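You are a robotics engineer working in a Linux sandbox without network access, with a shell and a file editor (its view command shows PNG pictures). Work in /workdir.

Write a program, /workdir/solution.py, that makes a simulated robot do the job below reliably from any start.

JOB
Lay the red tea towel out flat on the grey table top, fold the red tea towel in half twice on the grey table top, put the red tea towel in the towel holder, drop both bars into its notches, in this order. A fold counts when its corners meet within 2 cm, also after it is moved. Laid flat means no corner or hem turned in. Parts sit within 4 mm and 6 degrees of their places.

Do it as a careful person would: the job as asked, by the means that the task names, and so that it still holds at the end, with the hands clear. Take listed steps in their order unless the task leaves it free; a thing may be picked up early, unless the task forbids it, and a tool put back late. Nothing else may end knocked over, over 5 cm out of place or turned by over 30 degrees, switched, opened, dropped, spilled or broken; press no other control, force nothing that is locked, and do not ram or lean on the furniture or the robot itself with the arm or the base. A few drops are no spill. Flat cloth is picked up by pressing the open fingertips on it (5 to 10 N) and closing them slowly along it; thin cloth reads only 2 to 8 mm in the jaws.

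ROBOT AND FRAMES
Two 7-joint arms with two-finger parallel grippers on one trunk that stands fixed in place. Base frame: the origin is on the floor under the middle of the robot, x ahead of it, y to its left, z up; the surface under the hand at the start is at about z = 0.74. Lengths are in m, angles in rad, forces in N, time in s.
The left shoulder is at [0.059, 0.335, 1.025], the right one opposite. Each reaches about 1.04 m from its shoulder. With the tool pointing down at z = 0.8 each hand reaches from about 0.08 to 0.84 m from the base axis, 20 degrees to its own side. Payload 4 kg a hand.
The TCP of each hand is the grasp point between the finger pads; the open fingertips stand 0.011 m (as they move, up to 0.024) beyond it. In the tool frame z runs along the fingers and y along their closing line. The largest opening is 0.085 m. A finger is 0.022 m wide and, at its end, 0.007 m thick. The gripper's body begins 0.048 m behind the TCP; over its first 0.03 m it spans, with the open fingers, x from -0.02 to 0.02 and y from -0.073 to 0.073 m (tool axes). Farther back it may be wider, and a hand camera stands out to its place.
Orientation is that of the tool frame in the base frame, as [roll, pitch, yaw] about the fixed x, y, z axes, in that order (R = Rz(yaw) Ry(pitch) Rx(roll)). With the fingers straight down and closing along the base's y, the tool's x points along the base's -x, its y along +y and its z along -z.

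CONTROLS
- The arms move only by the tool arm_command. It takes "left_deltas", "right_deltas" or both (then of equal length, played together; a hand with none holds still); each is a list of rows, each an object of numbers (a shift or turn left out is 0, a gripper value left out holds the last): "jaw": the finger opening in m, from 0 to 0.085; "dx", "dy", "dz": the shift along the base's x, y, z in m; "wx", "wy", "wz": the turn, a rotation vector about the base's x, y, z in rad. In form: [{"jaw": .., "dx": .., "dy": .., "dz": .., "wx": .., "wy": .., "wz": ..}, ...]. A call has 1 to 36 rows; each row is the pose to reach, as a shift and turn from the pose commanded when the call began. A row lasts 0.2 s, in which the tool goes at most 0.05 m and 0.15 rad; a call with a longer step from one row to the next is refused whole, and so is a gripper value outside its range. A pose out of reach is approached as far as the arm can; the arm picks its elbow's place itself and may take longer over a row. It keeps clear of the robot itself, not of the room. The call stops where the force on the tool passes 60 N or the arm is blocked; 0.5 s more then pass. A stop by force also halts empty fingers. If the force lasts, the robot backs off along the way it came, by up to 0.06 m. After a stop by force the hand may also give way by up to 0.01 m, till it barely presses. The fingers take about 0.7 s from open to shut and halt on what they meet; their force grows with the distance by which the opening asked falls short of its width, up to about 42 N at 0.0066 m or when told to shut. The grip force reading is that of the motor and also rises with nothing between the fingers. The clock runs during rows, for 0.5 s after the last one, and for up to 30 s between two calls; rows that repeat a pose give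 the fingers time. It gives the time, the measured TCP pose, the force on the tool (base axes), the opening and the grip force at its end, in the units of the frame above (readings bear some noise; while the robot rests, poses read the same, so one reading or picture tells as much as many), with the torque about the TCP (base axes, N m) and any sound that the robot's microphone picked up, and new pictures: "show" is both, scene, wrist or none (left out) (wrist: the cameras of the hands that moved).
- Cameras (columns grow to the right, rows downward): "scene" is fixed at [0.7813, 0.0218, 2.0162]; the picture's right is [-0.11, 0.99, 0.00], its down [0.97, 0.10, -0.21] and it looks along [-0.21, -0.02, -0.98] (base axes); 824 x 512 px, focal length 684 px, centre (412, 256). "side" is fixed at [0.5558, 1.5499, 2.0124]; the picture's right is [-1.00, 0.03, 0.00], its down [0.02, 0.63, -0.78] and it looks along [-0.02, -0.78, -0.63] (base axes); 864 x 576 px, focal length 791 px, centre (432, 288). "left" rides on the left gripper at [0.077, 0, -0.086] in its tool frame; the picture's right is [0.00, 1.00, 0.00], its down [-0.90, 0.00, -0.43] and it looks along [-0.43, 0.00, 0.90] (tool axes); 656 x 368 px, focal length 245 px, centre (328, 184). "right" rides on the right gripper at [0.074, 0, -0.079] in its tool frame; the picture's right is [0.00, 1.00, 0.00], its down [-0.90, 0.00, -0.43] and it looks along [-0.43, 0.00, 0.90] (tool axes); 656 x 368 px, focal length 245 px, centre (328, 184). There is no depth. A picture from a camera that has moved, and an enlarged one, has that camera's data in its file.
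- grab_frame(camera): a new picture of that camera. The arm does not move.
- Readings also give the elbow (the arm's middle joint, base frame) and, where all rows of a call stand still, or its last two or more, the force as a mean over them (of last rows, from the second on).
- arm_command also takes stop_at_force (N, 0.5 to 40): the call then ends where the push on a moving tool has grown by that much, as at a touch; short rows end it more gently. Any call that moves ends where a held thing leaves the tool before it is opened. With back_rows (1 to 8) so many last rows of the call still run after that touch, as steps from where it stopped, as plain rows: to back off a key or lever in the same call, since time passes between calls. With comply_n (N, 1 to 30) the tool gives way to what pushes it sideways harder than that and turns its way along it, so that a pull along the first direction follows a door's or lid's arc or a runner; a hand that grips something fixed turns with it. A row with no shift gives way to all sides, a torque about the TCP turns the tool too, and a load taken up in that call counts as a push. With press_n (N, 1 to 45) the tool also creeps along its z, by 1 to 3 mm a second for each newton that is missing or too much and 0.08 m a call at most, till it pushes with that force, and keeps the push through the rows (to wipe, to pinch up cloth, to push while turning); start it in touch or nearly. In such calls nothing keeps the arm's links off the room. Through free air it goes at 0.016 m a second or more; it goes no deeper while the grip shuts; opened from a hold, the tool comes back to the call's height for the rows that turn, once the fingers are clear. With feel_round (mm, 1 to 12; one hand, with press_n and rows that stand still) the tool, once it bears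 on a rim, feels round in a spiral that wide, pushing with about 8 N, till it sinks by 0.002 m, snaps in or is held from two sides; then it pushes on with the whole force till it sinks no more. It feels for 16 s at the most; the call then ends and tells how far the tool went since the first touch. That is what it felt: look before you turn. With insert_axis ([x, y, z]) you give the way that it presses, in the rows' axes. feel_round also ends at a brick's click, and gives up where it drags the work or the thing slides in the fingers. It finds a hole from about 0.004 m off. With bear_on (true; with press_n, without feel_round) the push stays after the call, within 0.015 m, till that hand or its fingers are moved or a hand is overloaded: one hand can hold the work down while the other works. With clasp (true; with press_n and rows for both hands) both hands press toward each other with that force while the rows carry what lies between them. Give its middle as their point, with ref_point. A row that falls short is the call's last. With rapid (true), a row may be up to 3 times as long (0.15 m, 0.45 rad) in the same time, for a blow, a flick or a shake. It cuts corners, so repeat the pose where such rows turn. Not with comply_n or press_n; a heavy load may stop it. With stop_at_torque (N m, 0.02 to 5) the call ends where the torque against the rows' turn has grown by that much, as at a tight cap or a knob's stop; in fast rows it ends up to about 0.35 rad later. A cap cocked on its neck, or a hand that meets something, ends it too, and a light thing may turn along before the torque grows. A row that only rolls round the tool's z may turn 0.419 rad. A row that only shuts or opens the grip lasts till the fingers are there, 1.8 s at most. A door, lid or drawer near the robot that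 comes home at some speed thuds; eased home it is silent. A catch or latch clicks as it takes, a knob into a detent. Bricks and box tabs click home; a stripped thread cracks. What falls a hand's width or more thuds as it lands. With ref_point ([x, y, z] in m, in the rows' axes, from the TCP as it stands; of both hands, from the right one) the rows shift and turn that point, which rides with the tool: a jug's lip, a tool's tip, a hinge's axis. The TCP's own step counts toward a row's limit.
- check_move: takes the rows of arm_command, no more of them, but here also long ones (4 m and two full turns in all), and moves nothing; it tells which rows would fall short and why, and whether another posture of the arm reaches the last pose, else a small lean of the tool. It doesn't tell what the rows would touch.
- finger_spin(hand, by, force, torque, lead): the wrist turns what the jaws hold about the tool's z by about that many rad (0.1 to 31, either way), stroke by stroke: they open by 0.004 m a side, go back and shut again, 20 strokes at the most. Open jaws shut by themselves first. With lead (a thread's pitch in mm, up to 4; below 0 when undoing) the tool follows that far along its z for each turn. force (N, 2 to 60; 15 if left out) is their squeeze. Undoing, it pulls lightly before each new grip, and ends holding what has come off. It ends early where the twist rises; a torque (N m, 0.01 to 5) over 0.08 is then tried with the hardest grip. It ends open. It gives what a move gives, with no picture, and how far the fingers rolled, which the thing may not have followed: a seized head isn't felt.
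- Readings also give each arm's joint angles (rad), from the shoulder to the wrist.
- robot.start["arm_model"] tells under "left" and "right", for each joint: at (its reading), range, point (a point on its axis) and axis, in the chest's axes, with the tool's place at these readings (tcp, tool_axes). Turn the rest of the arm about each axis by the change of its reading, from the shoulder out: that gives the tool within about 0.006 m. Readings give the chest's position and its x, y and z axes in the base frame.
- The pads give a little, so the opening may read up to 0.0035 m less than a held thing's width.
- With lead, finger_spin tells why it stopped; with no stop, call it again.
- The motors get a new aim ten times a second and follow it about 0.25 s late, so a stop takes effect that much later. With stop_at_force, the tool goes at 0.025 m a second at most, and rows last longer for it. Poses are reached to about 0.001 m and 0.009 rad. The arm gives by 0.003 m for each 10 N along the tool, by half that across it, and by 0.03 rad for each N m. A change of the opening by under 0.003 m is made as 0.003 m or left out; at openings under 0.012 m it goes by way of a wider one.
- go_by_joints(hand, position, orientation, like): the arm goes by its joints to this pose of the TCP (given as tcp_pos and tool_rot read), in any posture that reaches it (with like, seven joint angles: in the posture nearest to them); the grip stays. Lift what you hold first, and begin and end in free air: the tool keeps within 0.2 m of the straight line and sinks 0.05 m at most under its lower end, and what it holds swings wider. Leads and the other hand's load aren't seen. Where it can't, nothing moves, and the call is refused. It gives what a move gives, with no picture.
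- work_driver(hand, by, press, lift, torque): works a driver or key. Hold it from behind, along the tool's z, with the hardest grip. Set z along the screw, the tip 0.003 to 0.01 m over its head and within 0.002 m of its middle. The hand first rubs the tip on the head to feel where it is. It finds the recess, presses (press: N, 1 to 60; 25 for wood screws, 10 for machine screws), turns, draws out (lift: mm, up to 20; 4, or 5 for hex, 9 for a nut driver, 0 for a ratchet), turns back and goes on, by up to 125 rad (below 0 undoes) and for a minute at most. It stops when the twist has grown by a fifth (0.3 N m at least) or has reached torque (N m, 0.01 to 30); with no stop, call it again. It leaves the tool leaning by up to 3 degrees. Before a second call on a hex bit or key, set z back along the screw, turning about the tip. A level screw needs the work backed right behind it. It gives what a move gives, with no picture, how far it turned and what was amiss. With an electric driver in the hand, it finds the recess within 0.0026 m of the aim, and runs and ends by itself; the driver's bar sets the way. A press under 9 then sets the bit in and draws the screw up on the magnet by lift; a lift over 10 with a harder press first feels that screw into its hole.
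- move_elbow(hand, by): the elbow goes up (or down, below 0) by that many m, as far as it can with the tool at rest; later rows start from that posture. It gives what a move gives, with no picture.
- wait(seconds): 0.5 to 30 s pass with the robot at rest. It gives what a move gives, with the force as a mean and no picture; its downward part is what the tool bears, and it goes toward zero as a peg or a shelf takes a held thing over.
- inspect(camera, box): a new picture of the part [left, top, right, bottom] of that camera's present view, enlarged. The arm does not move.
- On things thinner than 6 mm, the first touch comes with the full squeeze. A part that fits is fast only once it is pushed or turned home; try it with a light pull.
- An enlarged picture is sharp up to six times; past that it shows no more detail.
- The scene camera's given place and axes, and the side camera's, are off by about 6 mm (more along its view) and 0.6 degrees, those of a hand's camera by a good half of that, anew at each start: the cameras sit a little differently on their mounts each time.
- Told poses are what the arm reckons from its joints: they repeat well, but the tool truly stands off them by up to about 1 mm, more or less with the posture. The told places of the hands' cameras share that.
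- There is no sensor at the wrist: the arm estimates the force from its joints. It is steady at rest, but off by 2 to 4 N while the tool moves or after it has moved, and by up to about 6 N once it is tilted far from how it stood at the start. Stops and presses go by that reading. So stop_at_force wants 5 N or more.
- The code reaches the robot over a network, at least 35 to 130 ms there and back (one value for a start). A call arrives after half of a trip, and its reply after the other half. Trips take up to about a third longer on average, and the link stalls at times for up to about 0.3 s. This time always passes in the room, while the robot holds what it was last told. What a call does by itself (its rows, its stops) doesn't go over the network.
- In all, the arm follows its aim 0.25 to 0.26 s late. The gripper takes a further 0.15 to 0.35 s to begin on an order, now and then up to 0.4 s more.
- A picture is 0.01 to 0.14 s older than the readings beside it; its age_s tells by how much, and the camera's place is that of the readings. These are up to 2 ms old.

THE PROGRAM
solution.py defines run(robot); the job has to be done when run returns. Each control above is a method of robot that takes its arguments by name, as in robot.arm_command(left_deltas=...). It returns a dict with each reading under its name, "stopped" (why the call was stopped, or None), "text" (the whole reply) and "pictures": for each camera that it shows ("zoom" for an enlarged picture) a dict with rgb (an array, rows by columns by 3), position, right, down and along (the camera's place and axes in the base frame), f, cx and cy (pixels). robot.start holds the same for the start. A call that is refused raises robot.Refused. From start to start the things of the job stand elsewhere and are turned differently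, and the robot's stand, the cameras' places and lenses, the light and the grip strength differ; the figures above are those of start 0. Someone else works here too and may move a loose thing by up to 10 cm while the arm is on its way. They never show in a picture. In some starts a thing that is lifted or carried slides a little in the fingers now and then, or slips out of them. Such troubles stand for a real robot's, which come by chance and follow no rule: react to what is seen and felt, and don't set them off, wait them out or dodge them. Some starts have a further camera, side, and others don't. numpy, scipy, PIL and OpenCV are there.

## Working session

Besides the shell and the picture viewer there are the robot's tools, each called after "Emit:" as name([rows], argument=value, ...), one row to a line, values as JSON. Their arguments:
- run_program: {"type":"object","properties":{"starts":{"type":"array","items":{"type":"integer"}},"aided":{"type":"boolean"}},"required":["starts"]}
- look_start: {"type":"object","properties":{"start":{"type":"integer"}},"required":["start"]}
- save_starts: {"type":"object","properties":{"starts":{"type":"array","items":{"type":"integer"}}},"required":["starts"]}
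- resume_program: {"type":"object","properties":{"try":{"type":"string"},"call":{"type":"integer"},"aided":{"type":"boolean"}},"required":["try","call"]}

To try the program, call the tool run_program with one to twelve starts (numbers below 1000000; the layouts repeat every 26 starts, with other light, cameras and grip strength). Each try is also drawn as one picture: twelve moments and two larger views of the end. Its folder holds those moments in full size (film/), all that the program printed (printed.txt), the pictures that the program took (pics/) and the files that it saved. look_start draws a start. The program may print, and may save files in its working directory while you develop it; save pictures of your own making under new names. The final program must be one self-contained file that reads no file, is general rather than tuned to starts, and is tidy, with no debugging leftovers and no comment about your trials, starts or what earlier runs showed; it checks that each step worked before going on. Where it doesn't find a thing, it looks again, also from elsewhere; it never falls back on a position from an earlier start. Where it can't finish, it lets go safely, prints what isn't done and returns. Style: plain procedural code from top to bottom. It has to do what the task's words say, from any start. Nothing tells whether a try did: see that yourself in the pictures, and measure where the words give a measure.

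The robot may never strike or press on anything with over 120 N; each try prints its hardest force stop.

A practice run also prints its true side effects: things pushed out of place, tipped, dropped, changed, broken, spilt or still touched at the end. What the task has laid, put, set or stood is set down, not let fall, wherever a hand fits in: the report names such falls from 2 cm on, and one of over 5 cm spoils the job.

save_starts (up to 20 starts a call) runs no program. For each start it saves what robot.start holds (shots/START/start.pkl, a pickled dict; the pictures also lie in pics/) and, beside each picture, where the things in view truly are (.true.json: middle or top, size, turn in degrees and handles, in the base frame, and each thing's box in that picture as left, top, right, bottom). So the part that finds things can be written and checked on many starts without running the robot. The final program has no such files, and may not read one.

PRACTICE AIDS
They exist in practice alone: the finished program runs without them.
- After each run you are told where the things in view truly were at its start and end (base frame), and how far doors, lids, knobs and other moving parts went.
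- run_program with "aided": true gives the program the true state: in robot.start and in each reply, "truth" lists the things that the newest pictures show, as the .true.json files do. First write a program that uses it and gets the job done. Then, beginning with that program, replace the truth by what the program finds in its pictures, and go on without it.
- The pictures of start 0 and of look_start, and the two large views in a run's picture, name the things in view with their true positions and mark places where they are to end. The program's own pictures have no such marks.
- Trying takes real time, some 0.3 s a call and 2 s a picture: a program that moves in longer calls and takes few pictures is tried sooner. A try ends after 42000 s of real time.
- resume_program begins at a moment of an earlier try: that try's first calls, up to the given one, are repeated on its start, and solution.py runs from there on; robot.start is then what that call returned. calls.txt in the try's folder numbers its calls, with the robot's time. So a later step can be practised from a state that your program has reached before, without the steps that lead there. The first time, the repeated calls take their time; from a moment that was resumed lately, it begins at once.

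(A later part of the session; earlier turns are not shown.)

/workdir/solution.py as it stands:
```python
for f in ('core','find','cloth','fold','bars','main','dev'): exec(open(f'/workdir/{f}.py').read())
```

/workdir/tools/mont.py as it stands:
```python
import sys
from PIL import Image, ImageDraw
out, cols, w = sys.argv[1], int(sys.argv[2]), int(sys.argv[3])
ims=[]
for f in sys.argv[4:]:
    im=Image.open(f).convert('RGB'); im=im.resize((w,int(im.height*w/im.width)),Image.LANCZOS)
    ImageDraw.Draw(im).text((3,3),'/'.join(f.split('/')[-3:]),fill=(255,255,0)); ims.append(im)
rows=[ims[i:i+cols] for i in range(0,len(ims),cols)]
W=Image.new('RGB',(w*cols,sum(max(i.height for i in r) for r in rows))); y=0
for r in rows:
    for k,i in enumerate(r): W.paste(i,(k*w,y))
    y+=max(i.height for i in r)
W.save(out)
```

```bash
cd /workdir && cat runs/010_start11/log.txt | cut -c1-260 | head -40; grep -n "def iron" -A22 runs/010_start11/solution.py tools/exp009.py | head -60; python3 tools/mont.py /tmp/m.png 2 800 runs/010_start11/v09_side.jpg runs/010_start11/v10_far.jpg runs/074_start0/v05_side.jpg runs/075_start0/v03_levelr.jpg
```

```text
[start] t=125.6 real=2 l:[0.619, 0.011, 1.11] y90 w=0.06 F=[-1.5, -2.9, 0.3] r:[0.619, -0.293, 1.11] y270 w=0.0604 F=[-0.1, -1.1, -0.1]
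       [[0.698, -0.399, 0.751], [0.686, -0.399, 0.761], [0.719, 0.085, 0.757], [0.719, 0.096, 0.745]] 0.48 0.761 
[pressed] t=132.6 real=28 l:[0.727, 0.072, 0.743] y90 w=0.0 F=[-4.2, 0.2, 9.0] r:[0.699, -0.385, 0.742] y270 w=0.0 F=[-0.2, -1.8, 7.2]
       [[0.702, -0.399, 0.74], [0.71, -0.398, 0.746], [0.733, 0.082, 0.74], [0.722, 0.095, 0.741]] 0.49 0.757 
[ironed] t=134.3 real=39 l:[0.721, 0.074, 0.783] y90 w=0.0 F=[1.0, -1.2, -0.7] r:[0.697, -0.385, 0.787] y270 w=0.0 F=[-0.2, -1.0, 0.2]
       [[0.701, -0.399, 0.745], [0.701, -0.399, 0.758], [0.729, 0.084, 0.75], [0.72, 0.096, 0.744]] 0.49 0.759 
[waited] t=139.0 real=47 l:[0.721, 0.074, 0.783] y90 w=0.0 F=[1.0, -1.1, -0.7] r:[0.697, -0.385, 0.786] y270 w=0.0 F=[-0.2, -0.8, 0.4]
       [[0.701, -0.399, 0.745], [0.701, -0.399, 0.758], [0.729, 0.084, 0.75], [0.72, 0.096, 0.744]] 0.49 0.759 
[pressed] t=147.7 real=99 l:[0.726, 0.072, 0.743] y90 w=0.0 F=[-2.8, -1.0, 8.1] r:[0.699, -0.385, 0.742] y270 w=0.0 F=[-1.7, -1.5, 8.0]
       [[0.702, -0.399, 0.74], [0.709, -0.398, 0.746], [0.733, 0.083, 0.741], [0.722, 0.095, 0.741]] 0.49 0.757 
[ironed] t=149.4 real=109 l:[0.722, 0.073, 0.785] y90 w=0.0 F=[-0.5, -1.1, -0.7] r:[0.697, -0.385, 0.784] y270 w=0.0 F=[0.6, -1.9, 0.7]
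       [[0.701, -0.399, 0.745], [0.701, -0.399, 0.758], [0.729, 0.084, 0.75], [0.721, 0.095, 0.744]] 0.49 0.759 
[waited] t=154.1 real=117 l:[0.722, 0.073, 0.785] y90 w=0.0 F=[-0.6, -1.1, -0.8] r:[0.697, -0.385, 0.784] y270 w=0.0 F=[0.6, -1.8, 0.6]
       [[0.701, -0.399, 0.745], [0.701, -0.399, 0.758], [0.729, 0.084, 0.75], [0.721, 0.095, 0.744]] 0.49 0.759 
```

View /tmp/m.png

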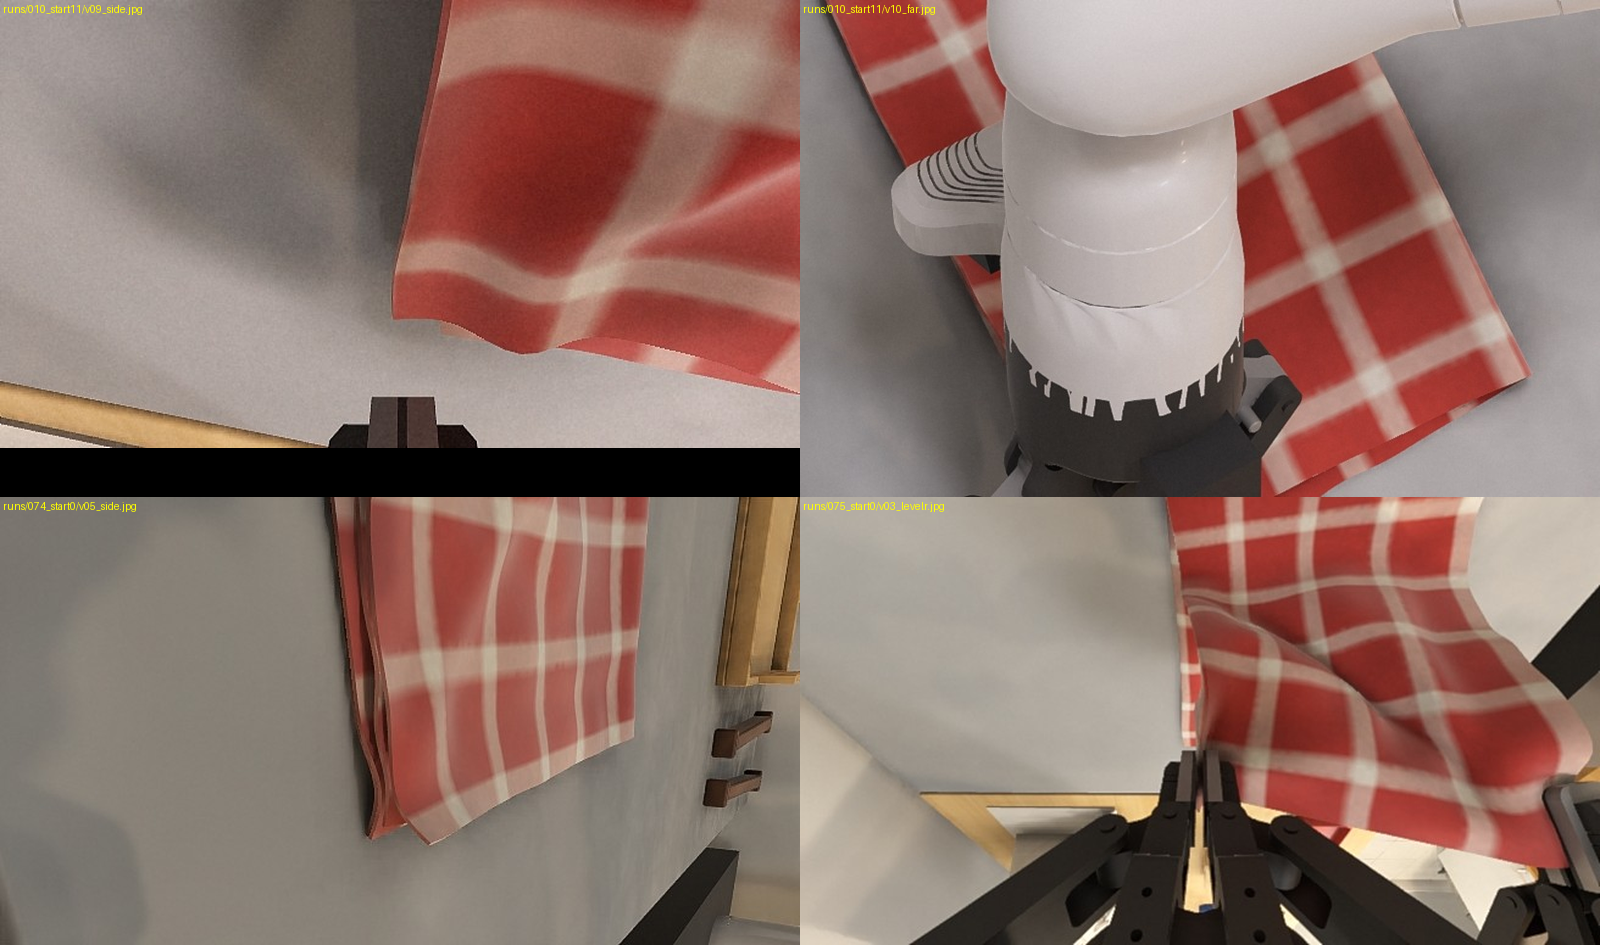

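```bash
cd /workdir && awk '/^FLAT/{f=1} f' runs/076_start12/log.txt | cut -c1-250 | grep -v "^   tight\|elbow\|watch" | sed 's/ F=\[[^]]*\]//g; s/ real=[0-9]*//' | head -100
```

```text
FLAT
[shut] t=484.7 l:[0.554, 0.447, 0.742] y88 w=0.0035 r:[0.544, -0.013, 0.742] y269 w=0.0032
       [[0.707, 0.462, 0.757], [0.397, 0.47, 0.741], [0.383, -0.029, 0.741], [0.704, -0.024, 0.745]] 0.92 0.759 
[hang] t=487.7 l:[0.548, 0.41, 0.95] y90 w=0.0028 r:[0.547, -0.046, 0.95] y270 w=0.0028
       [[0.582, 0.428, 0.802], [0.571, 0.429, 0.795], [0.573, -0.065, 0.794], [0.572, -0.055, 0.791]] 0.13 0.963 
[over] t=490.5 l:[0.289, 0.412, 0.82] y90 w=0.0028 r:[0.289, -0.046, 0.82] y270 w=0.0028
       [[0.31, 0.429, 0.668], [0.297, 0.43, 0.663], [0.295, -0.065, 0.662], [0.294, -0.055, 0.659]] 0.13 0.833 
[laid] t=493.1 l:[0.533, 0.412, 0.75] y90 w=0.0028 r:[0.533, -0.047, 0.749] y270 w=0.0028
       [[0.373, 0.433, 0.741], [0.374, 0.431, 0.743], [0.371, -0.067, 0.745], [0.372, -0.064, 0.743]] 0.49 0.764 
FOLD1
[survey] t=498.2 l:[0.5, 0.37, 1.103] y90 w=0.0851 r:[0.495, 0.053, 1.102] y270 w=0.0851
       [[0.373, 0.433, 0.741], [0.374, 0.431, 0.743], [0.371, -0.067, 0.745], [0.372, -0.064, 0.743]] 0.5 0.752 
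box [0.455, 0.182] 90.0 0.499 0.1811 0.0066 0.0048 [0.003, 0.004, 0.001, 0.007] [0.508, 0.189] free 1.0
gaps [0.003, 0.004, 0.497, 0.498, 0.5, 0.495]
box [0.455, 0.182] 90.0 0.4963 0.1782 0.0066 0.006 [0.003, 0.004, 0.0, 0.007] [0.505, 0.189] free 1.0
SIDES first fold [0.496, 0.178] len l/r [0.008, -0.002] br behind/ahead [-0.001, -0.0] [0.003, 0.004, 0.497, 0.498, 0.5, 0.495] [[0.373, 0.433, 0.741], [0.374, 0.431, 0.743], [0.371, -0.067, 0.745], [0.372, -0.064, 0.743]]
corner [0.548, -0.065] [0.548, -0.063]
[shut] t=512.1 l:[0.39, 0.516, 0.99] y180 w=0.0851 r:[0.527, -0.044, 0.743] y270 w=0.0056
       [[0.373, 0.432, 0.741], [0.373, 0.43, 0.743], [0.375, -0.067, 0.745], [0.376, -0.064, 0.743]] 0.49 0.756 
flap K-guess [0.028, 0.01, 0.009] [0.011, -0.007, -0.007] lean [0.006, 0.401]
in K-guess [0.032, 0.009, 0.009] [0.011, -0.007, -0.008] lean [0.006, 0.401]
down K-guess [0.003, 0.01, 0.01] [0.004, -0.006, -0.007] lean [0.006, 0.401]
K K-guess [-0.001, 0.01, 0.008] [-0.003, -0.004, -0.006] lean [0.006, 0.401]
[K] t=528.4 l:[0.387, 0.349, 0.802] y110 w=0.0024 r:[0.396, 0.305, 0.956] y92 w=0.0024
       [[0.373, 0.419, 0.741], [0.372, 0.416, 0.744], [0.386, 0.387, 0.821], [0.384, 0.373, 0.807]] 0.25 0.973 
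[curl] t=531.7 l:[0.39, 0.094, 0.881] y106 w=0.0024 r:[0.525, 0.101, 0.89] y90 w=0.0028
       [[0.373, 0.419, 0.741], [0.373, 0.416, 0.744], [0.381, 0.117, 0.916], [0.384, 0.113, 0.895]] 0.37 0.925 
   in tool [[-2, 1, -43], [-9, 0, -23]]
[level] t=534.5 l:[0.379, 0.275, 0.898] y180 w=0.0024 r:[0.529, 0.282, 0.885] y90 w=0.0028
       [[0.373, 0.419, 0.741], [0.372, 0.416, 0.744], [0.381, 0.296, 0.933], [0.369, 0.286, 0.916]] 0.26 0.933 
   in tool [[8, 0, -40], [-7, 1, -22]]
depths [0.038, 0.038, 0.038, 0.038, 0.038, 0.037, 0.037, 0.036, 0.036, 0.036, 0.036, 0.035, 0.035, 0.034, 0.034, 0.034, 0.034, 0.034] [[0.008, 0.0, -0.04], [-0.007, 0.001, -0.022]]
shift [0.001, -0.017] [0.373, 0.417] depth 0.038
[landed] t=537.3 l:[0.381, 0.382, 0.759] y180 w=0.0024 r:[0.53, 0.397, 0.752] y90 w=0.0028
       [[0.371, 0.421, 0.741], [0.372, 0.419, 0.744], [0.384, 0.407, 0.789], [0.37, 0.395, 0.775]] 0.25 0.789 
   in tool [[-8, 1, -22], [9, 0, -38], [-9, -37, -14], [-10, -41, -13]]
[free] t=541.1 l:[0.39, 0.647, 0.991] y180 w=0.0224 r:[0.531, 0.366, 0.859] y90 w=0.0115
       [[0.371, 0.421, 0.741], [0.369, 0.419, 0.741], [0.38, 0.431, 0.747], [0.369, 0.416, 0.753]] 0.26 0.764 
FOLD2
holder [0.62, -0.274, 0.0, 0.0] [0.6174, -0.2734, 0.0005, -0.003] ('holder', 112, 112, 1e-05) [([0.618, -0.274, 0.77], -90.0, 0)]
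gaps [0.003, 0.02, 0.013, 0.017, 0.015, 0.012]
box [0.457, 0.304] -89.0 0.2443 0.1786 0.0045 0.0065 [0.005, 0.003, 0.005, 0.004] [0.252, 0.186] free 1.0
[stack] t=548.7 l:[0.39, 0.647, 0.99] y180 w=0.0224 r:[0.433, 0.267, 0.949] y180 w=0.0851
       [[0.371, 0.421, 0.741], [0.369, 0.419, 0.741], [0.38, 0.431, 0.747], [0.369, 0.416, 0.753]] 0.26 0.764 
SIDES second fold [0.247, 0.178] len l/r [-0.008, 0.004] br behind/ahead [-0.001, 0.006] [0.003, 0.02, 0.013, 0.017, 0.015, 0.012] [[0.371, 0.421, 0.741], [0.369, 0.419, 0.741], [0.38, 0.431, 0.747], [0.369, 0.416, 0.753]]
[shut] t=554.1 l:[0.39, 0.647, 0.99] y180 w=0.0224 r:[0.461, 0.209, 0.743] y181 w=0.0073
       [[0.371, 0.421, 0.741], [0.369, 0.419, 0.741], [0.38, 0.431, 0.746], [0.368, 0.415, 0.753]] 0.24 0.78 
[carry] t=556.1 l:[0.39, 0.647, 0.99] y180 w=0.0224 r:[0.491, 0.17, 0.806] y190 w=0.0046
       [[0.372, 0.347, 0.741], [0.371, 0.345, 0.741], [0.379, 0.359, 0.748], [0.371, 0.335, 0.754]] 0.22 0.829 
gaps [0.002, 0.026, 0.018, 0.018, 0.016, 0.016]
[carry] t=565.4 l:[0.39, 0.647, 0.99] y180 w=0.0224 r:[0.62, -0.374, 0.765] y182 w=0.0038
       [[0.536, -0.149, 0.749], [0.534, -0.15, 0.75], [0.543, -0.142, 0.758], [0.531, -0.167, 0.76]] 0.24 0.786 
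gaps [0.002, 0.028, 0.022, 0.014, 0.013, 0.02]
IN
gaps [0.002, 0.028, 0.022, 0.014, 0.013, 0.02]
box [0.621, -0.27] -90.3 0.2461 0.1762 0.005 0.0055 [0.007, 0.004, 0.002, 0.003] [0.257, 0.182] free 1.0
[in] t=569.4 l:[0.39, 0.647, 0.99] y180 w=0.0224 r:[0.605, -0.274, 0.953] y180 w=0.0851
       [[0.536, -0.149, 0.749], [0.534, -0.15, 0.75], [0.543, -0.142, 0.758], [0.531, -0.167, 0.76]] 0.25 0.776 
SIDES towel in the holder [0.247, 0.178] len l/r [-0.002, 0.008] br behind/ahead [0.001, 0.0] [0.002, 0.028, 0.022, 0.014, 0.013, 0.02] [[0.536, -0.149, 0.749], [0.534, -0.15, 0.75], [0.543, -0.142, 0.758], [0.531, -0.167, 0.76]]
holder [0.619, -0.275, 0.0, 0.0] [0.6179, -0.2736, 0.0006, -0.0031] ('holder', 112, 112, 2e-05) [([0.618, -0.274, 0.77], -90.0, 0)]
seated [] taken []
bars at (-0.2, 0.0) [[0.38, -0.236, 1.431, 0.0], [0.444, -0.296, 1.571, 0.0]]
bar [0.38, -0.236, 1.431, 0.0] [0.3786, -0.2376, 1.4271, -0.0023] ('bar', 44, 44, 0.00016) [([0.38, -0.238, 0.751], -8.0, 0), ([0.446, -0.291, 0.751], 179.0, 0)]
plan 4.5687 3.1422 0.0 0.0
holder [0.62, -0.276, 0.0, 0.0] [0.6176, -0.2733, 0.0006, -0.0031] ('holder', 90, 112, 2e-05) [([0.618, -0.274, 0.77], -90.0, 0)]
shift 0.0 high 0.0006
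TROUBLE time cap
   winding left 0.3184 3.1436
[end] t=614.8 l:[0.51, 0.19, 1.002] y0 w=0.0224 r:[0.487, -0.242, 0.98] y360 w=0.0851
       [[0.536, -0.149, 0.749], [0.534, -0.15, 0.75], [0.543, -0.142, 0.758], [0.531, -0.167, 0.76]] 0.25 0.776 
gaps [0.002, 0.028, 0.022, 0.014, 0.013, 0.02] [([0.618, -0.274, 0.77], -90.0, 0)] [([0.618, -0.343, 0.793], -90.0, 0), ([0.446, -0.291, 0.751], 179.0, 0)]
```

```bash
cd /workdir && for r in runs/067_* runs/068_* runs/069_* runs/07[0-5]_*; do echo "== $r"; awk '/^FOLD1/{f=1} /^corner/{f=1} f' $r/log.txt | sed 's/ F=\[[^]]*\]//g; s/ real=[0-9]*//' | awk '/^corner/{c=1} /^\[shut\]/{if(c){print "E", $NF; getline; print "   ", $0; c=0}} /^\[K\]/{print "K", $0; getline; print "   ", $0} /^\[level\]/{getline; getline; print} /^weak|^AGAIN/{print} /^\[free\]/{getline; print "free", $0}' | cut -c1-150 | head -12; done
```

```text
== runs/067_start13
E w=0.0063
           [[0.372, 0.436, 0.754], [0.376, 0.431, 0.751], [0.379, -0.06, 0.741], [0.379, -0.055, 0.743]] 0.5 0.755 
K [K] t=224.4 l:[0.386, 0.348, 0.825] y110 w=0.0024 r:[0.394, 0.313, 0.955] y92 w=0.0024
           [[0.37, 0.428, 0.754], [0.375, 0.423, 0.751], [0.365, 0.382, 0.815], [0.377, 0.383, 0.809]] 0.24 0.972 
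depths [0.033, 0.033, 0.038, 0.036, 0.034, 0.034, 0.034, 0.03, 0.03, 0.03, 0.03, 0.03, 0.029, 0.028, 0.028, 0.028, 0.028, 0.028] [[-0.024, 0.013, -0.0
free        [[0.372, 0.43, 0.749], [0.373, 0.428, 0.747], [0.375, 0.433, 0.759], [0.371, 0.434, 0.752]] 0.25 0.759 
== runs/068_start0
E w=0.0026
           [[0.377, -0.068, 0.741], [0.379, -0.056, 0.756], [0.373, 0.431, 0.743], [0.373, 0.43, 0.741]] 0.5 0.756 
K [K] t=233.6 l:[0.387, 0.341, 0.822] y110 w=0.0023 r:[0.396, 0.304, 0.954] y92 w=0.0026
           [[0.366, 0.372, 0.817], [0.392, 0.362, 0.81], [0.371, 0.421, 0.743], [0.371, 0.42, 0.741]] 0.24 0.97 
depths [0.03, 0.027, 0.027, 0.027, 0.026, 0.026, 0.026, 0.026, 0.026, 0.025, 0.025] [[-0.045, -0.217, 0.07], [-0.045, -0.217, 0.073]]
free        [[0.376, 0.42, 0.764], [0.37, 0.418, 0.744], [0.368, 0.421, 0.742], [0.369, 0.42, 0.741]] 0.26 0.764 
== runs/068_start10
E w=0.0044
           [[0.415, 0.367, 0.751], [0.416, 0.359, 0.744], [0.42, -0.129, 0.741], [0.416, -0.124, 0.741]] 0.49 0.754 
K [K] t=325.5 l:[0.427, 0.276, 0.824] y110 w=0.0022 r:[0.435, 0.24, 0.954] y92 w=0.0022
           [[0.414, 0.356, 0.75], [0.416, 0.347, 0.744], [0.406, 0.309, 0.815], [0.418, 0.308, 0.808]] 0.24 0.971 
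depths [0.03, 0.03, 0.03, 0.03, 0.03, 0.029, 0.029, 0.028, 0.028, 0.028, 0.028, 0.027, 0.027, 0.026, 0.026, 0.026, 0.026, 0.026] [[-0.026, 0.014, -0.0
free        [[0.422, 0.36, 0.747], [0.423, 0.354, 0.741], [0.428, 0.36, 0.765], [0.424, 0.362, 0.755]] 0.25 0.765 
== runs/068_start3
== runs/068_start4
E w=0.0064
           [[0.374, 0.084, 0.741], [0.378, 0.082, 0.741], [0.377, -0.413, 0.745], [0.377, -0.407, 0.745]] 0.5 0.757 
weak
E w=0.0053
           [[0.374, 0.084, 0.741], [0.378, 0.082, 0.741], [0.376, -0.414, 0.745], [0.376, -0.408, 0.745]] 0.49 0.759 
K [K] t=414.9 l:[0.375, -0.01, 0.831] y110 w=0.002 r:[0.383, -0.042, 0.955] y92 w=0.0028
           [[0.374, 0.072, 0.741], [0.378, 0.07, 0.741], [0.37, 0.031, 0.803], [0.381, -0.013, 0.834]] 0.25 0.966 
depths [0.028, 0.028, 0.027, 0.026, 0.027, 0.027, 0.026, 0.026, 0.026, 0.026, 0.025, 0.025, 0.024, 0.024, 0.024, 0.024, 0.024, 0.024] [[-0.04, -0.002,
free        [[0.372, 0.072, 0.741], [0.376, 0.071, 0.741], [0.364, 0.073, 0.749], [0.471, -0.034, 0.747]] 0.25 0.792 
AGAIN: stopped in row 3 (right hand): the held thing left the tool; the comma
== runs/068_start6
E w=0.0044
           [[0.474, -0.073, 0.751], [0.474, -0.075, 0.741], [0.472, 0.42, 0.746], [0.471, 0.407, 0.754]] 0.49 0.755 
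K [K] t=265.9 l:[0.481, 0.333, 0.824] y110 w=0.0021 r:[0.489, 0.298, 0.955] y92 w=0.0021
           [[0.54, 0.374, 0.819], [0.461, 0.372, 0.818], [0.472, 0.409, 0.746], [0.471, 0.396, 0.754]] 0.24 0.965 
depths [0.033, 0.032, 0.032, 0.032, 0.032, 0.032, 0.031, 0.031, 0.03, 0.03, 0.03, 0.03, 0.03, 0.029, 0.028, 0.028] [[-0.044, -0.212, 0.068], [-0.044, 
free        [[0.643, 0.364, 0.745], [0.482, 0.427, 0.759], [0.472, 0.409, 0.745], [0.471, 0.396, 0.753]] 0.24 0.781 
== runs/068_start9
E w=0.0058
           [[0.415, 0.136, 0.742], [0.419, 0.134, 0.741], [0.421, -0.36, 0.741], [0.419, -0.357, 0.742]] 0.49 0.755 
K [K] t=219.2 l:[0.428, 0.045, 0.825] y110 w=0.0025 r:[0.436, 0.01, 0.955] y93 w=0.0025
           [[0.413, 0.127, 0.742], [0.417, 0.125, 0.741], [0.408, 0.077, 0.813], [0.418, 0.074, 0.806]] 0.25 0.971 
depths [0.029, 0.029, 0.028, 0.028, 0.028, 0.028, 0.028, 0.027, 0.026, 0.026, 0.026, 0.026, 0.026, 0.025, 0.025, 0.024, 0.024, 0.024] [[-0.027, 0.012,
free        [[0.412, 0.128, 0.742], [0.416, 0.125, 0.741], [0.411, 0.127, 0.755], [0.408, 0.128, 0.751]] 0.26 0.756 
== runs/069_start0
E w=0.0026
           [[0.377, -0.068, 0.741], [0.379, -0.056, 0.756], [0.373, 0.431, 0.743], [0.373, 0.43, 0.741]] 0.5 0.756 
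K [K] t=234.9 l:[0.388, 0.347, 0.807] y110 w=0.0023 r:[0.396, 0.305, 0.955] y92 w=0.0026
           [[0.382, 0.379, 0.808], [0.386, 0.365, 0.809], [0.371, 0.42, 0.743], [0.371, 0.419, 0.741]] 0.24 0.972 
   in tool [[-11, 1, -29], [-8, 0, -17]]
free        [[0.369, 0.415, 0.76], [0.366, 0.415, 0.742], [0.368, 0.42, 0.743], [0.369, 0.419, 0.741]] 0.26 0.76 
== runs/070_start6
E w=0.0023
           [[0.474, -0.073, 0.751], [0.474, -0.075, 0.741], [0.472, 0.42, 0.746], [0.471, 0.408, 0.754]] 0.49 0.755 
K [K] t=268.3 l:[0.484, 0.339, 0.81] y110 w=0.0023 r:[0.491, 0.299, 0.955] y92 w=0.0021
           [[0.481, 0.381, 0.819], [0.478, 0.374, 0.809], [0.473, 0.407, 0.746], [0.472, 0.394, 0.754]] 0.23 0.97 
   in tool [[-4, -1, -40], [-14, 0, -30]]
free        [[0.475, 0.417, 0.746], [0.475, 0.412, 0.757], [0.473, 0.407, 0.745], [0.473, 0.394, 0.753]] 0.24 0.773 
== runs/071_start0
E w=0.0053
           [[0.378, -0.068, 0.741], [0.38, -0.056, 0.756], [0.373, 0.431, 0.743], [0.373, 0.43, 0.741]] 0.5 0.756 
K [K] t=237.1 l:[0.388, 0.348, 0.808] y110 w=0.0023 r:[0.395, 0.305, 0.954] y92 w=0.0023
           [[0.382, 0.379, 0.807], [0.385, 0.369, 0.809], [0.371, 0.421, 0.743], [0.371, 0.421, 0.741]] 0.24 0.97 
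   in tool [[-12, 1, -27], [-11, -1, -19]]
free        [[0.379, 0.432, 0.753], [0.378, 0.428, 0.742], [0.369, 0.421, 0.743], [0.369, 0.42, 0.741]] 0.25 0.774 
== runs/072_start0
E w=0.005
           [[0.378, -0.068, 0.741], [0.38, -0.056, 0.756], [0.373, 0.431, 0.743], [0.373, 0.43, 0.741]] 0.5 0.756 
K [K] t=235.6 l:[0.387, 0.347, 0.808] y110 w=0.0023 r:[0.396, 0.305, 0.955] y92 w=0.0023
           [[0.38, 0.378, 0.806], [0.384, 0.365, 0.808], [0.371, 0.421, 0.743], [0.371, 0.42, 0.741]] 0.24 0.971 
   in tool [[-17, 1, -26], [-10, 0, -17]]
free        [[0.371, 0.418, 0.758], [0.373, 0.417, 0.745], [0.369, 0.429, 0.743], [0.369, 0.428, 0.741]] 0.26 0.758 
== runs/073_start0
E w=0.0053
           [[0.377, -0.068, 0.741], [0.38, -0.056, 0.756], [0.373, 0.431, 0.743], [0.373, 0.43, 0.741]] 0.5 0.756 
K [K] t=235.4 l:[0.387, 0.348, 0.808] y110 w=0.0023 r:[0.396, 0.306, 0.955] y92 w=0.0023
           [[0.381, 0.379, 0.807], [0.384, 0.371, 0.81], [0.371, 0.422, 0.743], [0.371, 0.421, 0.741]] 0.24 0.971 
   in tool [[-15, 1, -26], [-10, -1, -21]]
free        [[0.373, 0.419, 0.759], [0.371, 0.421, 0.744], [0.37, 0.425, 0.743], [0.37, 0.424, 0.741]] 0.26 0.759 
== runs/074_start0
E w=0.005
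           [[0.377, -0.068, 0.741], [0.38, -0.056, 0.756], [0.373, 0.431, 0.743], [0.373, 0.43, 0.741]] 0.5 0.756 
K [K] t=235.7 l:[0.388, 0.35, 0.799] y110 w=0.0023 r:[0.396, 0.304, 0.955] y92 w=0.0023
           [[0.385, 0.378, 0.808], [0.389, 0.365, 0.81], [0.371, 0.422, 0.743], [0.371, 0.421, 0.741]] 0.24 0.971 
   in tool [[-4, 1, -29], [1, 0, -19]]
free        [[0.367, 0.423, 0.761], [0.371, 0.423, 0.745], [0.368, 0.426, 0.743], [0.368, 0.425, 0.741]] 0.26 0.762 
== runs/075_start0
E w=0.005
           [[0.378, -0.068, 0.741], [0.38, -0.056, 0.756], [0.373, 0.431, 0.743], [0.373, 0.43, 0.741]] 0.5 0.756 
K [K] t=235.4 l:[0.387, 0.349, 0.803] y110 w=0.0023 r:[0.395, 0.305, 0.955] y92 w=0.0023
           [[0.383, 0.378, 0.807], [0.387, 0.367, 0.81], [0.371, 0.422, 0.743], [0.371, 0.421, 0.741]] 0.24 0.971 
   in tool [[-9, 1, -27], [-2, 0, -19]]
free        [[0.369, 0.421, 0.758], [0.374, 0.422, 0.745], [0.369, 0.427, 0.743], [0.369, 0.425, 0.741]] 0.26 0.759 
```

```bash
cd /workdir && sed -n '/^def second_fold/,/^def see_stack/p' tools/fold_068.py | cut -c1-220; cat tools/fake.py | head -120
```

```text
def second_fold(strip):
    """Carries the right end of the doubled towel over in both hands and lays it on the left end; gives the middle of the stack."""
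    way, out = strip["way"], -across(strip["way"])
    near_right, far_right, near_left, far_left = corners_of(strip)
    pinched = take_end(far_right, way)
    breadth = (far_right - near_right) @ out
    depth = take_flap(way, breadth - pinched + 0.005)

    def goals(short, heights, tilt, lean=0.0):
        right = at(far_left - (pinched - 0.002) * out - (END_INSET + short) * way, heights[0])
        left = at(right[:2] - (breadth - pinched - 0.021) * out + ((near_left - far_left) @ way + END_INSET - depth) * way, heights[1])
        return {"right": {"tip": right, "yaw": heading(way), "lean": lean * way},
                "left": {"tip": left, "yaw": heading(way) + math.pi / 2, "lean": 0.17 * out - tilt * way}}

    level = goals(0.13, (0.18, 0.18), 0.55)
    level["right"]["lean"] = reach_lean("right", level["right"]["tip"], 0.3 * way, way)
    pics = look(level); st("level")
    check_hold(*HANDS)
    view = cloth_view([pics["left"]], near_left - [0.06, 0.08], np.minimum(near_left + [0.13, 0.06], [2.0, S["table"]["left"]]), 0.008)
    shift = corner_near(view, near_left, way, -out) - near_left
    show("level", view, marks=[near_left, near_left + shift], pics=list(pics.values())); keep("levelr", pics["right"]["rgb"])
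    near_left, far_left, depth = near_left + shift, far_left + shift, held_depth(pics["right"], depth)
    log("shift", shift, near_left, "depth", depth)
    move(together(*(goals(short - P["over"], heights, tilt) for short, heights, tilt in LANDING)), speed=0.1); st("landed")
    check_hold(*HANDS)
    left, right, ahead, aside = S["left"]["tip"], S["right"]["tip"], np.r_[way, 0.0], np.r_[out, 0.0]
    move({"left": [{"jaw": 0.022, "tip": left + 0.006 * UP}, {}, {}, {}, {"tip": left + 0.04 * ahead + 0.012 * UP}, {"tip": at(left + 0.06 * ahead, 0.1)}, park("left", near_left[1] - 0.1)],
          "right": [{"jaw": 0.012, "tip": right + 0.004 * aside + 0.001 * UP}, {}, {}, {}, {"tip": at(right + 0.004 * aside, 0.05)}, {"tip": at(right - 0.03 * ahead, 0.12)}]})
    st("free")
    return (near_left + far_left) / 2 - way * strip["length"] / 4


def see_stack(hand, middle, way, base=0.0):
# kinematic dry run (least-change IK) of the fold / carry / look / bar motions for all table places
import pickle,sys
for f in ('core','find','cloth','fold','bars','main','dev','exp'): exec(open(f'/workdir/{f}.py').read())
L=[]
def log(*a): L.append(a)
def st(*a): pass
def gaps(): return ''
def trace(*a): pass
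def keep(*a): pass
def jw(*a): pass
def edge_middle(box,way,reach): return box['middle']+way*reach
def dump(*a): pass
def watch(*a): pass
def close_look(aims):
    look({h: {**over(h, t["point"] + 0.02 * t["inward"], yaw, 0.225, 0.24), "jaw": 0.07} for h, (t, yaw) in aims.items()}); return {h:t for h,(t,y) in aims.items()}
class Fake:
    class Refused(Exception): pass
    def __init__(s,start):
        s.q={h:np.array(start[h+'_joint angles'],float) for h in HANDS}; s.t=0; s.stat={}; s.jaw=dict.fromkeys(HANDS,0.085); s.grip=0.004
    def rep(s):
        d={'stopped':None,'text':'','time_s':s.t,'chest position':[0,0,1.025],'pictures':{h:{'position':np.zeros(3),'right':UP,'down':UP,'along':UP,'rgb':0} for h in HANDS}}
        for h in HANDS:
            p,ax,_=arm_at(h,s.q[h]); d.update({h+'_tcp_pos':p[-1],h+'_tool_rot':Rotation.from_matrix(ax).as_euler('xyz'),h+'_width':max(s.grip,s.jaw[h]),h+'_joint angles':s.q[h].tolist()})
        return d
    def grab_frame(s,camera): return s.rep()
    def tally(s):
        x=s.stat; x['gap']=min(x.get('gap',9),clearance(s.q)); x['wall']=min(x.get('wall',9),wall_gap('right',[s.q['right']]))
        for h in HANDS:
            lo,hi=np.transpose(S['arms'][h]['range']); room=np.minimum(s.q[h]-lo,hi-s.q[h])
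            if room.min()<x.get('room',(9,))[0]: x['room']=(room.min(),h[0]+str(room.argmin()+1))
    def go_by_joints(s,hand,position,orientation,like):
        dev=norm(arm_at(hand,(s.q[hand]+like)/2)[0][-1]-position); s.stat['dev']=max(s.stat.get('dev',0),dev*(1 if holds(hand) else 0.3)); s.q[hand]=np.array(like); s.stat['n']=s.stat.get('n',0)+1; s.t+=2; s.tally(); return s.rep()
    def arm_command(s,**k):
        hs=[h for h in HANDS if h+'_deltas' in k]; base={h:arm_at(h,s.q[h]) for h in hs}; prev={h:np.zeros(6) for h in hs}; n=len(k[hs[0]+'_deltas']); assert 1<=n<=36
        for i in range(n):
            for h in hs:
                row=k[h+'_deltas'][i]; v=np.array([row[x] for x in ('dx','dy','dz','wx','wy','wz')]); s.jaw[h]=row.get('jaw',s.jaw[h]); assert 0<=s.jaw[h]<=0.085
                assert norm(v[:3]-prev[h][:3])<=0.05 and norm(turn_vector(turn(v[3:])@turn(prev[h][3:]).T))<=0.15,(v,prev); prev[h]=v
                for _ in range(3):
                    p,ax,J=arm_at(h,s.q[h]); e=np.r_[base[h][0][-1]+v[:3]-p[-1],turn_vector(turn(v[3:])@base[h][1]@ax.T)]
                    s.q[h]=s.q[h]+J.T@np.linalg.solve(J@J.T+1e-5*np.eye(6),e)
            s.tally()
        s.t+=0.2*n+0.5
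        return s.rep()
def stage(name,fn,keep=False):
    r=None
    if not keep: S['robot'].stat={}
    try: r=fn(); err=''
    except Retry as e: err='!!'+str(e)
    x=S['robot'].stat; room=x.get('room',(9,''))
    print(f" {name}:"+(f"g{x['gap']*1000:.0f}" if x.get('gap',9)<0.06 else '')+(f"w{x['wall']*1000:.0f}" if x.get('wall',9)<0.05 else '')+(f"[{room[1]} {room[0]:.2f}]" if room[0]<0.1 else '')+(f"e{x['n']}" if 'n' in x else '')+(f"d{x['dev']*1000:.0f}" if x.get('dev',0)>0.004 else '')+''.join('FLIP' for h in HANDS if abs(S['robot'].q[h][2])>1.4)+err,end='',flush=True); S['robot'].stat={}; return r
LAY={0:(.578,.026),1:(.678,-.424),4:(.578,-.374),5:(.678,.026),6:(.778,.026),7:(.578,-.174),9:(.728,-.324),10:(.728,-.024),13:(.628,-.024),15:(.678,-.074),17:(.578,-.274),11:(.778,-.224),8:(.628,-.224),14:(.778,-.124)}
def setup(i):
    tb=LAY[i]; start=pickle.load(open(f'/workdir/shots/{i}/start.pkl','rb')); S['arms']=start['arm_model']; S['now']=start
    for h in HANDS: S.pop(h,None)
    S['robot']=Fake(start); note(S['robot'].rep())
    for h in HANDS: read_hand(h)
    set_table(tb); S['holder']=np.array([tb[0]-.06,tb[1]-.3,0,0]); return tb
if __name__=='__main__':
  only=sys.argv[1].split(',') if len(sys.argv)>1 else None
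  for kv in sys.argv[2:]: P[kv.split('=')[0]]=float(kv.split('=')[1])
  want=lambda k: only is None or k in only
  for i in LAY:
    tb=setup(i); T=S['table']; print(tb,end='')
    stage('sv',survey_pictures); m=np.array([T['front']+SHORT/2,T['middle']])
    ends=[dict(point=np.array([T['front']+.02,T['middle']+k*.245]),inward=unit([1,-k]),clean=True) for k in (1,-1)]
    if want('flat'):
      _zv,_ft=zone_view,find_tips
      zone_view=lambda *a:None; show=lambda *a,**k:None
      for holder in HANDS:
        def seq():
            global find_tips,zone_view
            move({OTHER[holder]: park(OTHER[holder], T['middle'])})
            take_tip(holder,dict(point=np.array([tb[0]-.1,T['middle']+.05*SIDE[holder]]),inward=along(1.0+i),clean=True))
            y=np.clip(0.0,T['middle']-.15,T['middle']+.15)
            find_tips=lambda v:[dict(point=np.array([T['near']+.07,y]),inward=along(0.2*SIDE[holder]),clean=True)]; zone_view=lambda *a:1
            take_lowest(holder); zone_view=lambda *a:None
            lay_diagonal(); k=HANDS[i%2]; hand_over(OTHER[k])
            find_tips=lambda v:[dict(point=S[k]['tip'][:2]+[-.26,-SIDE[k]*.39],inward=unit([1,SIDE[k]*.2]),clean=True,angle=1.5,weave=1)]; zone_view=lambda *a:1
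            take_peak(OTHER[k]); zone_view=lambda *a:None
            span=stretch(.39,.38,LONG); draw_in(span,SHORT,T['front']+SHORT-.015,.014); let_go(); survey_pictures()
        stage('open'+holder[0],seq)
      zone_view,find_tips=_zv,_ft
      stage('cal',lambda:[look({h: over(h, m+[0,SIDE[h]*.16], side_yaw(h) + SIDE[h] * by, height, 0.2) for h in HANDS}) for by, height in ((0.0, 0.26), (math.pi / 2, 0.3), (math.pi, 0.26), (math.pi, 0.44), (math.pi / 2, 0.44))]+[survey_pictures(),look({h: over(h, m+[0,SIDE[h]*.2], side_yaw(h), 0.27, 0.2) for h in HANDS})])
      stage('hem',lambda:lay_from_hem(ends,0.0))
      def drop(hs):
        move(pair(T['near']+.08,.39,.38,yaw=math.pi,lean=(0,0),jaw=0.0))
        for h in hs: S[h]['jaw']=0.04
        put_down()
      stage('pd',lambda:[drop(x) for x in ([],['left'],['right'])])
    if want('fold'):
      stage('f1',lambda:[survey_pictures(),first_fold(dict(middle=m,way=np.array([0,1.]),length=LONG,breadth=SHORT))])
      m=np.array([T['front']+SHORT/4,strip_y()]); survey_pictures(); look({h: over(h, m+[0,SIDE[h]*.2], side_yaw(h), 0.27, 0.2) for h in HANDS})
      def see_stack(hand,middle,way,base=0.0):
        look({hand: {**over(hand, middle, math.pi + wrap(heading(way) - math.pi / 2, math.pi), 0.32, 0.2), "jaw": 0.085}}); return dict(middle=middle,way=way,length=.246,breadth=.178,view=0)
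      edge_from=lambda *a:.123
      sp=dict(middle=m,way=along(math.pi/2+P.get('skew',0)),length=.494,breadth=.178,view=0)
      corner_near=lambda v,g,u,w:g; held_depth=lambda p,d:d; P['fake']=1
      cloth_view=lambda *a:1; show=lambda *a,**k:None
      _tf=take_flap if '_tf' not in globals() else _tf
      def take_flap(*a):
        d=_tf(*a); stage('K',lambda:0,keep=True); return d
      g=stage('f2',lambda:second_fold(sp))
      if g is not None:
        b=stage('lk',lambda:[look({'right':over('right',S['holder'][:2],math.pi,.44,.22)}),see_stack('right',g,np.array([0,-1.]))])
        stage('in',lambda:[into_holder(b[1]),log('END',S['right']['tip'][:2]-S['holder'][:2],S['right']['yaw']),see_stack('right',S['holder'][:2],np.array([0,-1.]))])
        print([(np.round(l[1],3).tolist(),round(math.degrees(l[2])-180)) for l in L if l[0]=='END'][-1:],end='')
        def fb():
            look({"right": over("right", S['holder'][:2] + [0.0, 0.1], math.pi, 0.44, 0.22)}); move({"left": park("left", S["table"]["middle"])})
            pinch_ridge({'right':S['holder'][:2]},[0,1.],.05,.016); move({"right": {"tip": at(S['holder'][:2], 0.55)}}, speed=0.15); put_down()
        stage('fb',fb)
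    if want('bars'):
      move({'left':park('left',T['middle'])}); S['robot'].grip=SHAFT; see_holder=lambda:(look({'right':over('right',S['holder'][:2],math.pi,.44,.22)}),(S['holder'],0))[1]
      for side,dx,dy,a in ((-1,-.17,0.05,1.5),(1,-.24,-0.01,1.65)):
        def seq():
            look({'right':{**over('right',S['holder'][:2],math.pi,.44,.22),'jaw':.085}}); look({"right": over("right", S['holder'][:2]-[.2,0], math.pi, 0.4)})
            bar=np.r_[S['holder'][:2]+[dx,dy],a,0]
            look({"right":over("right", bar[:2], math.pi + wrap(bar[2] + math.pi / 2, math.pi), 0.24, 0.1)})
            set_bar(bar,side); move({"right": [{"jaw": 0.026}, {}, {}, {}]}); rise(0.14)
        stage('bar',seq)
```

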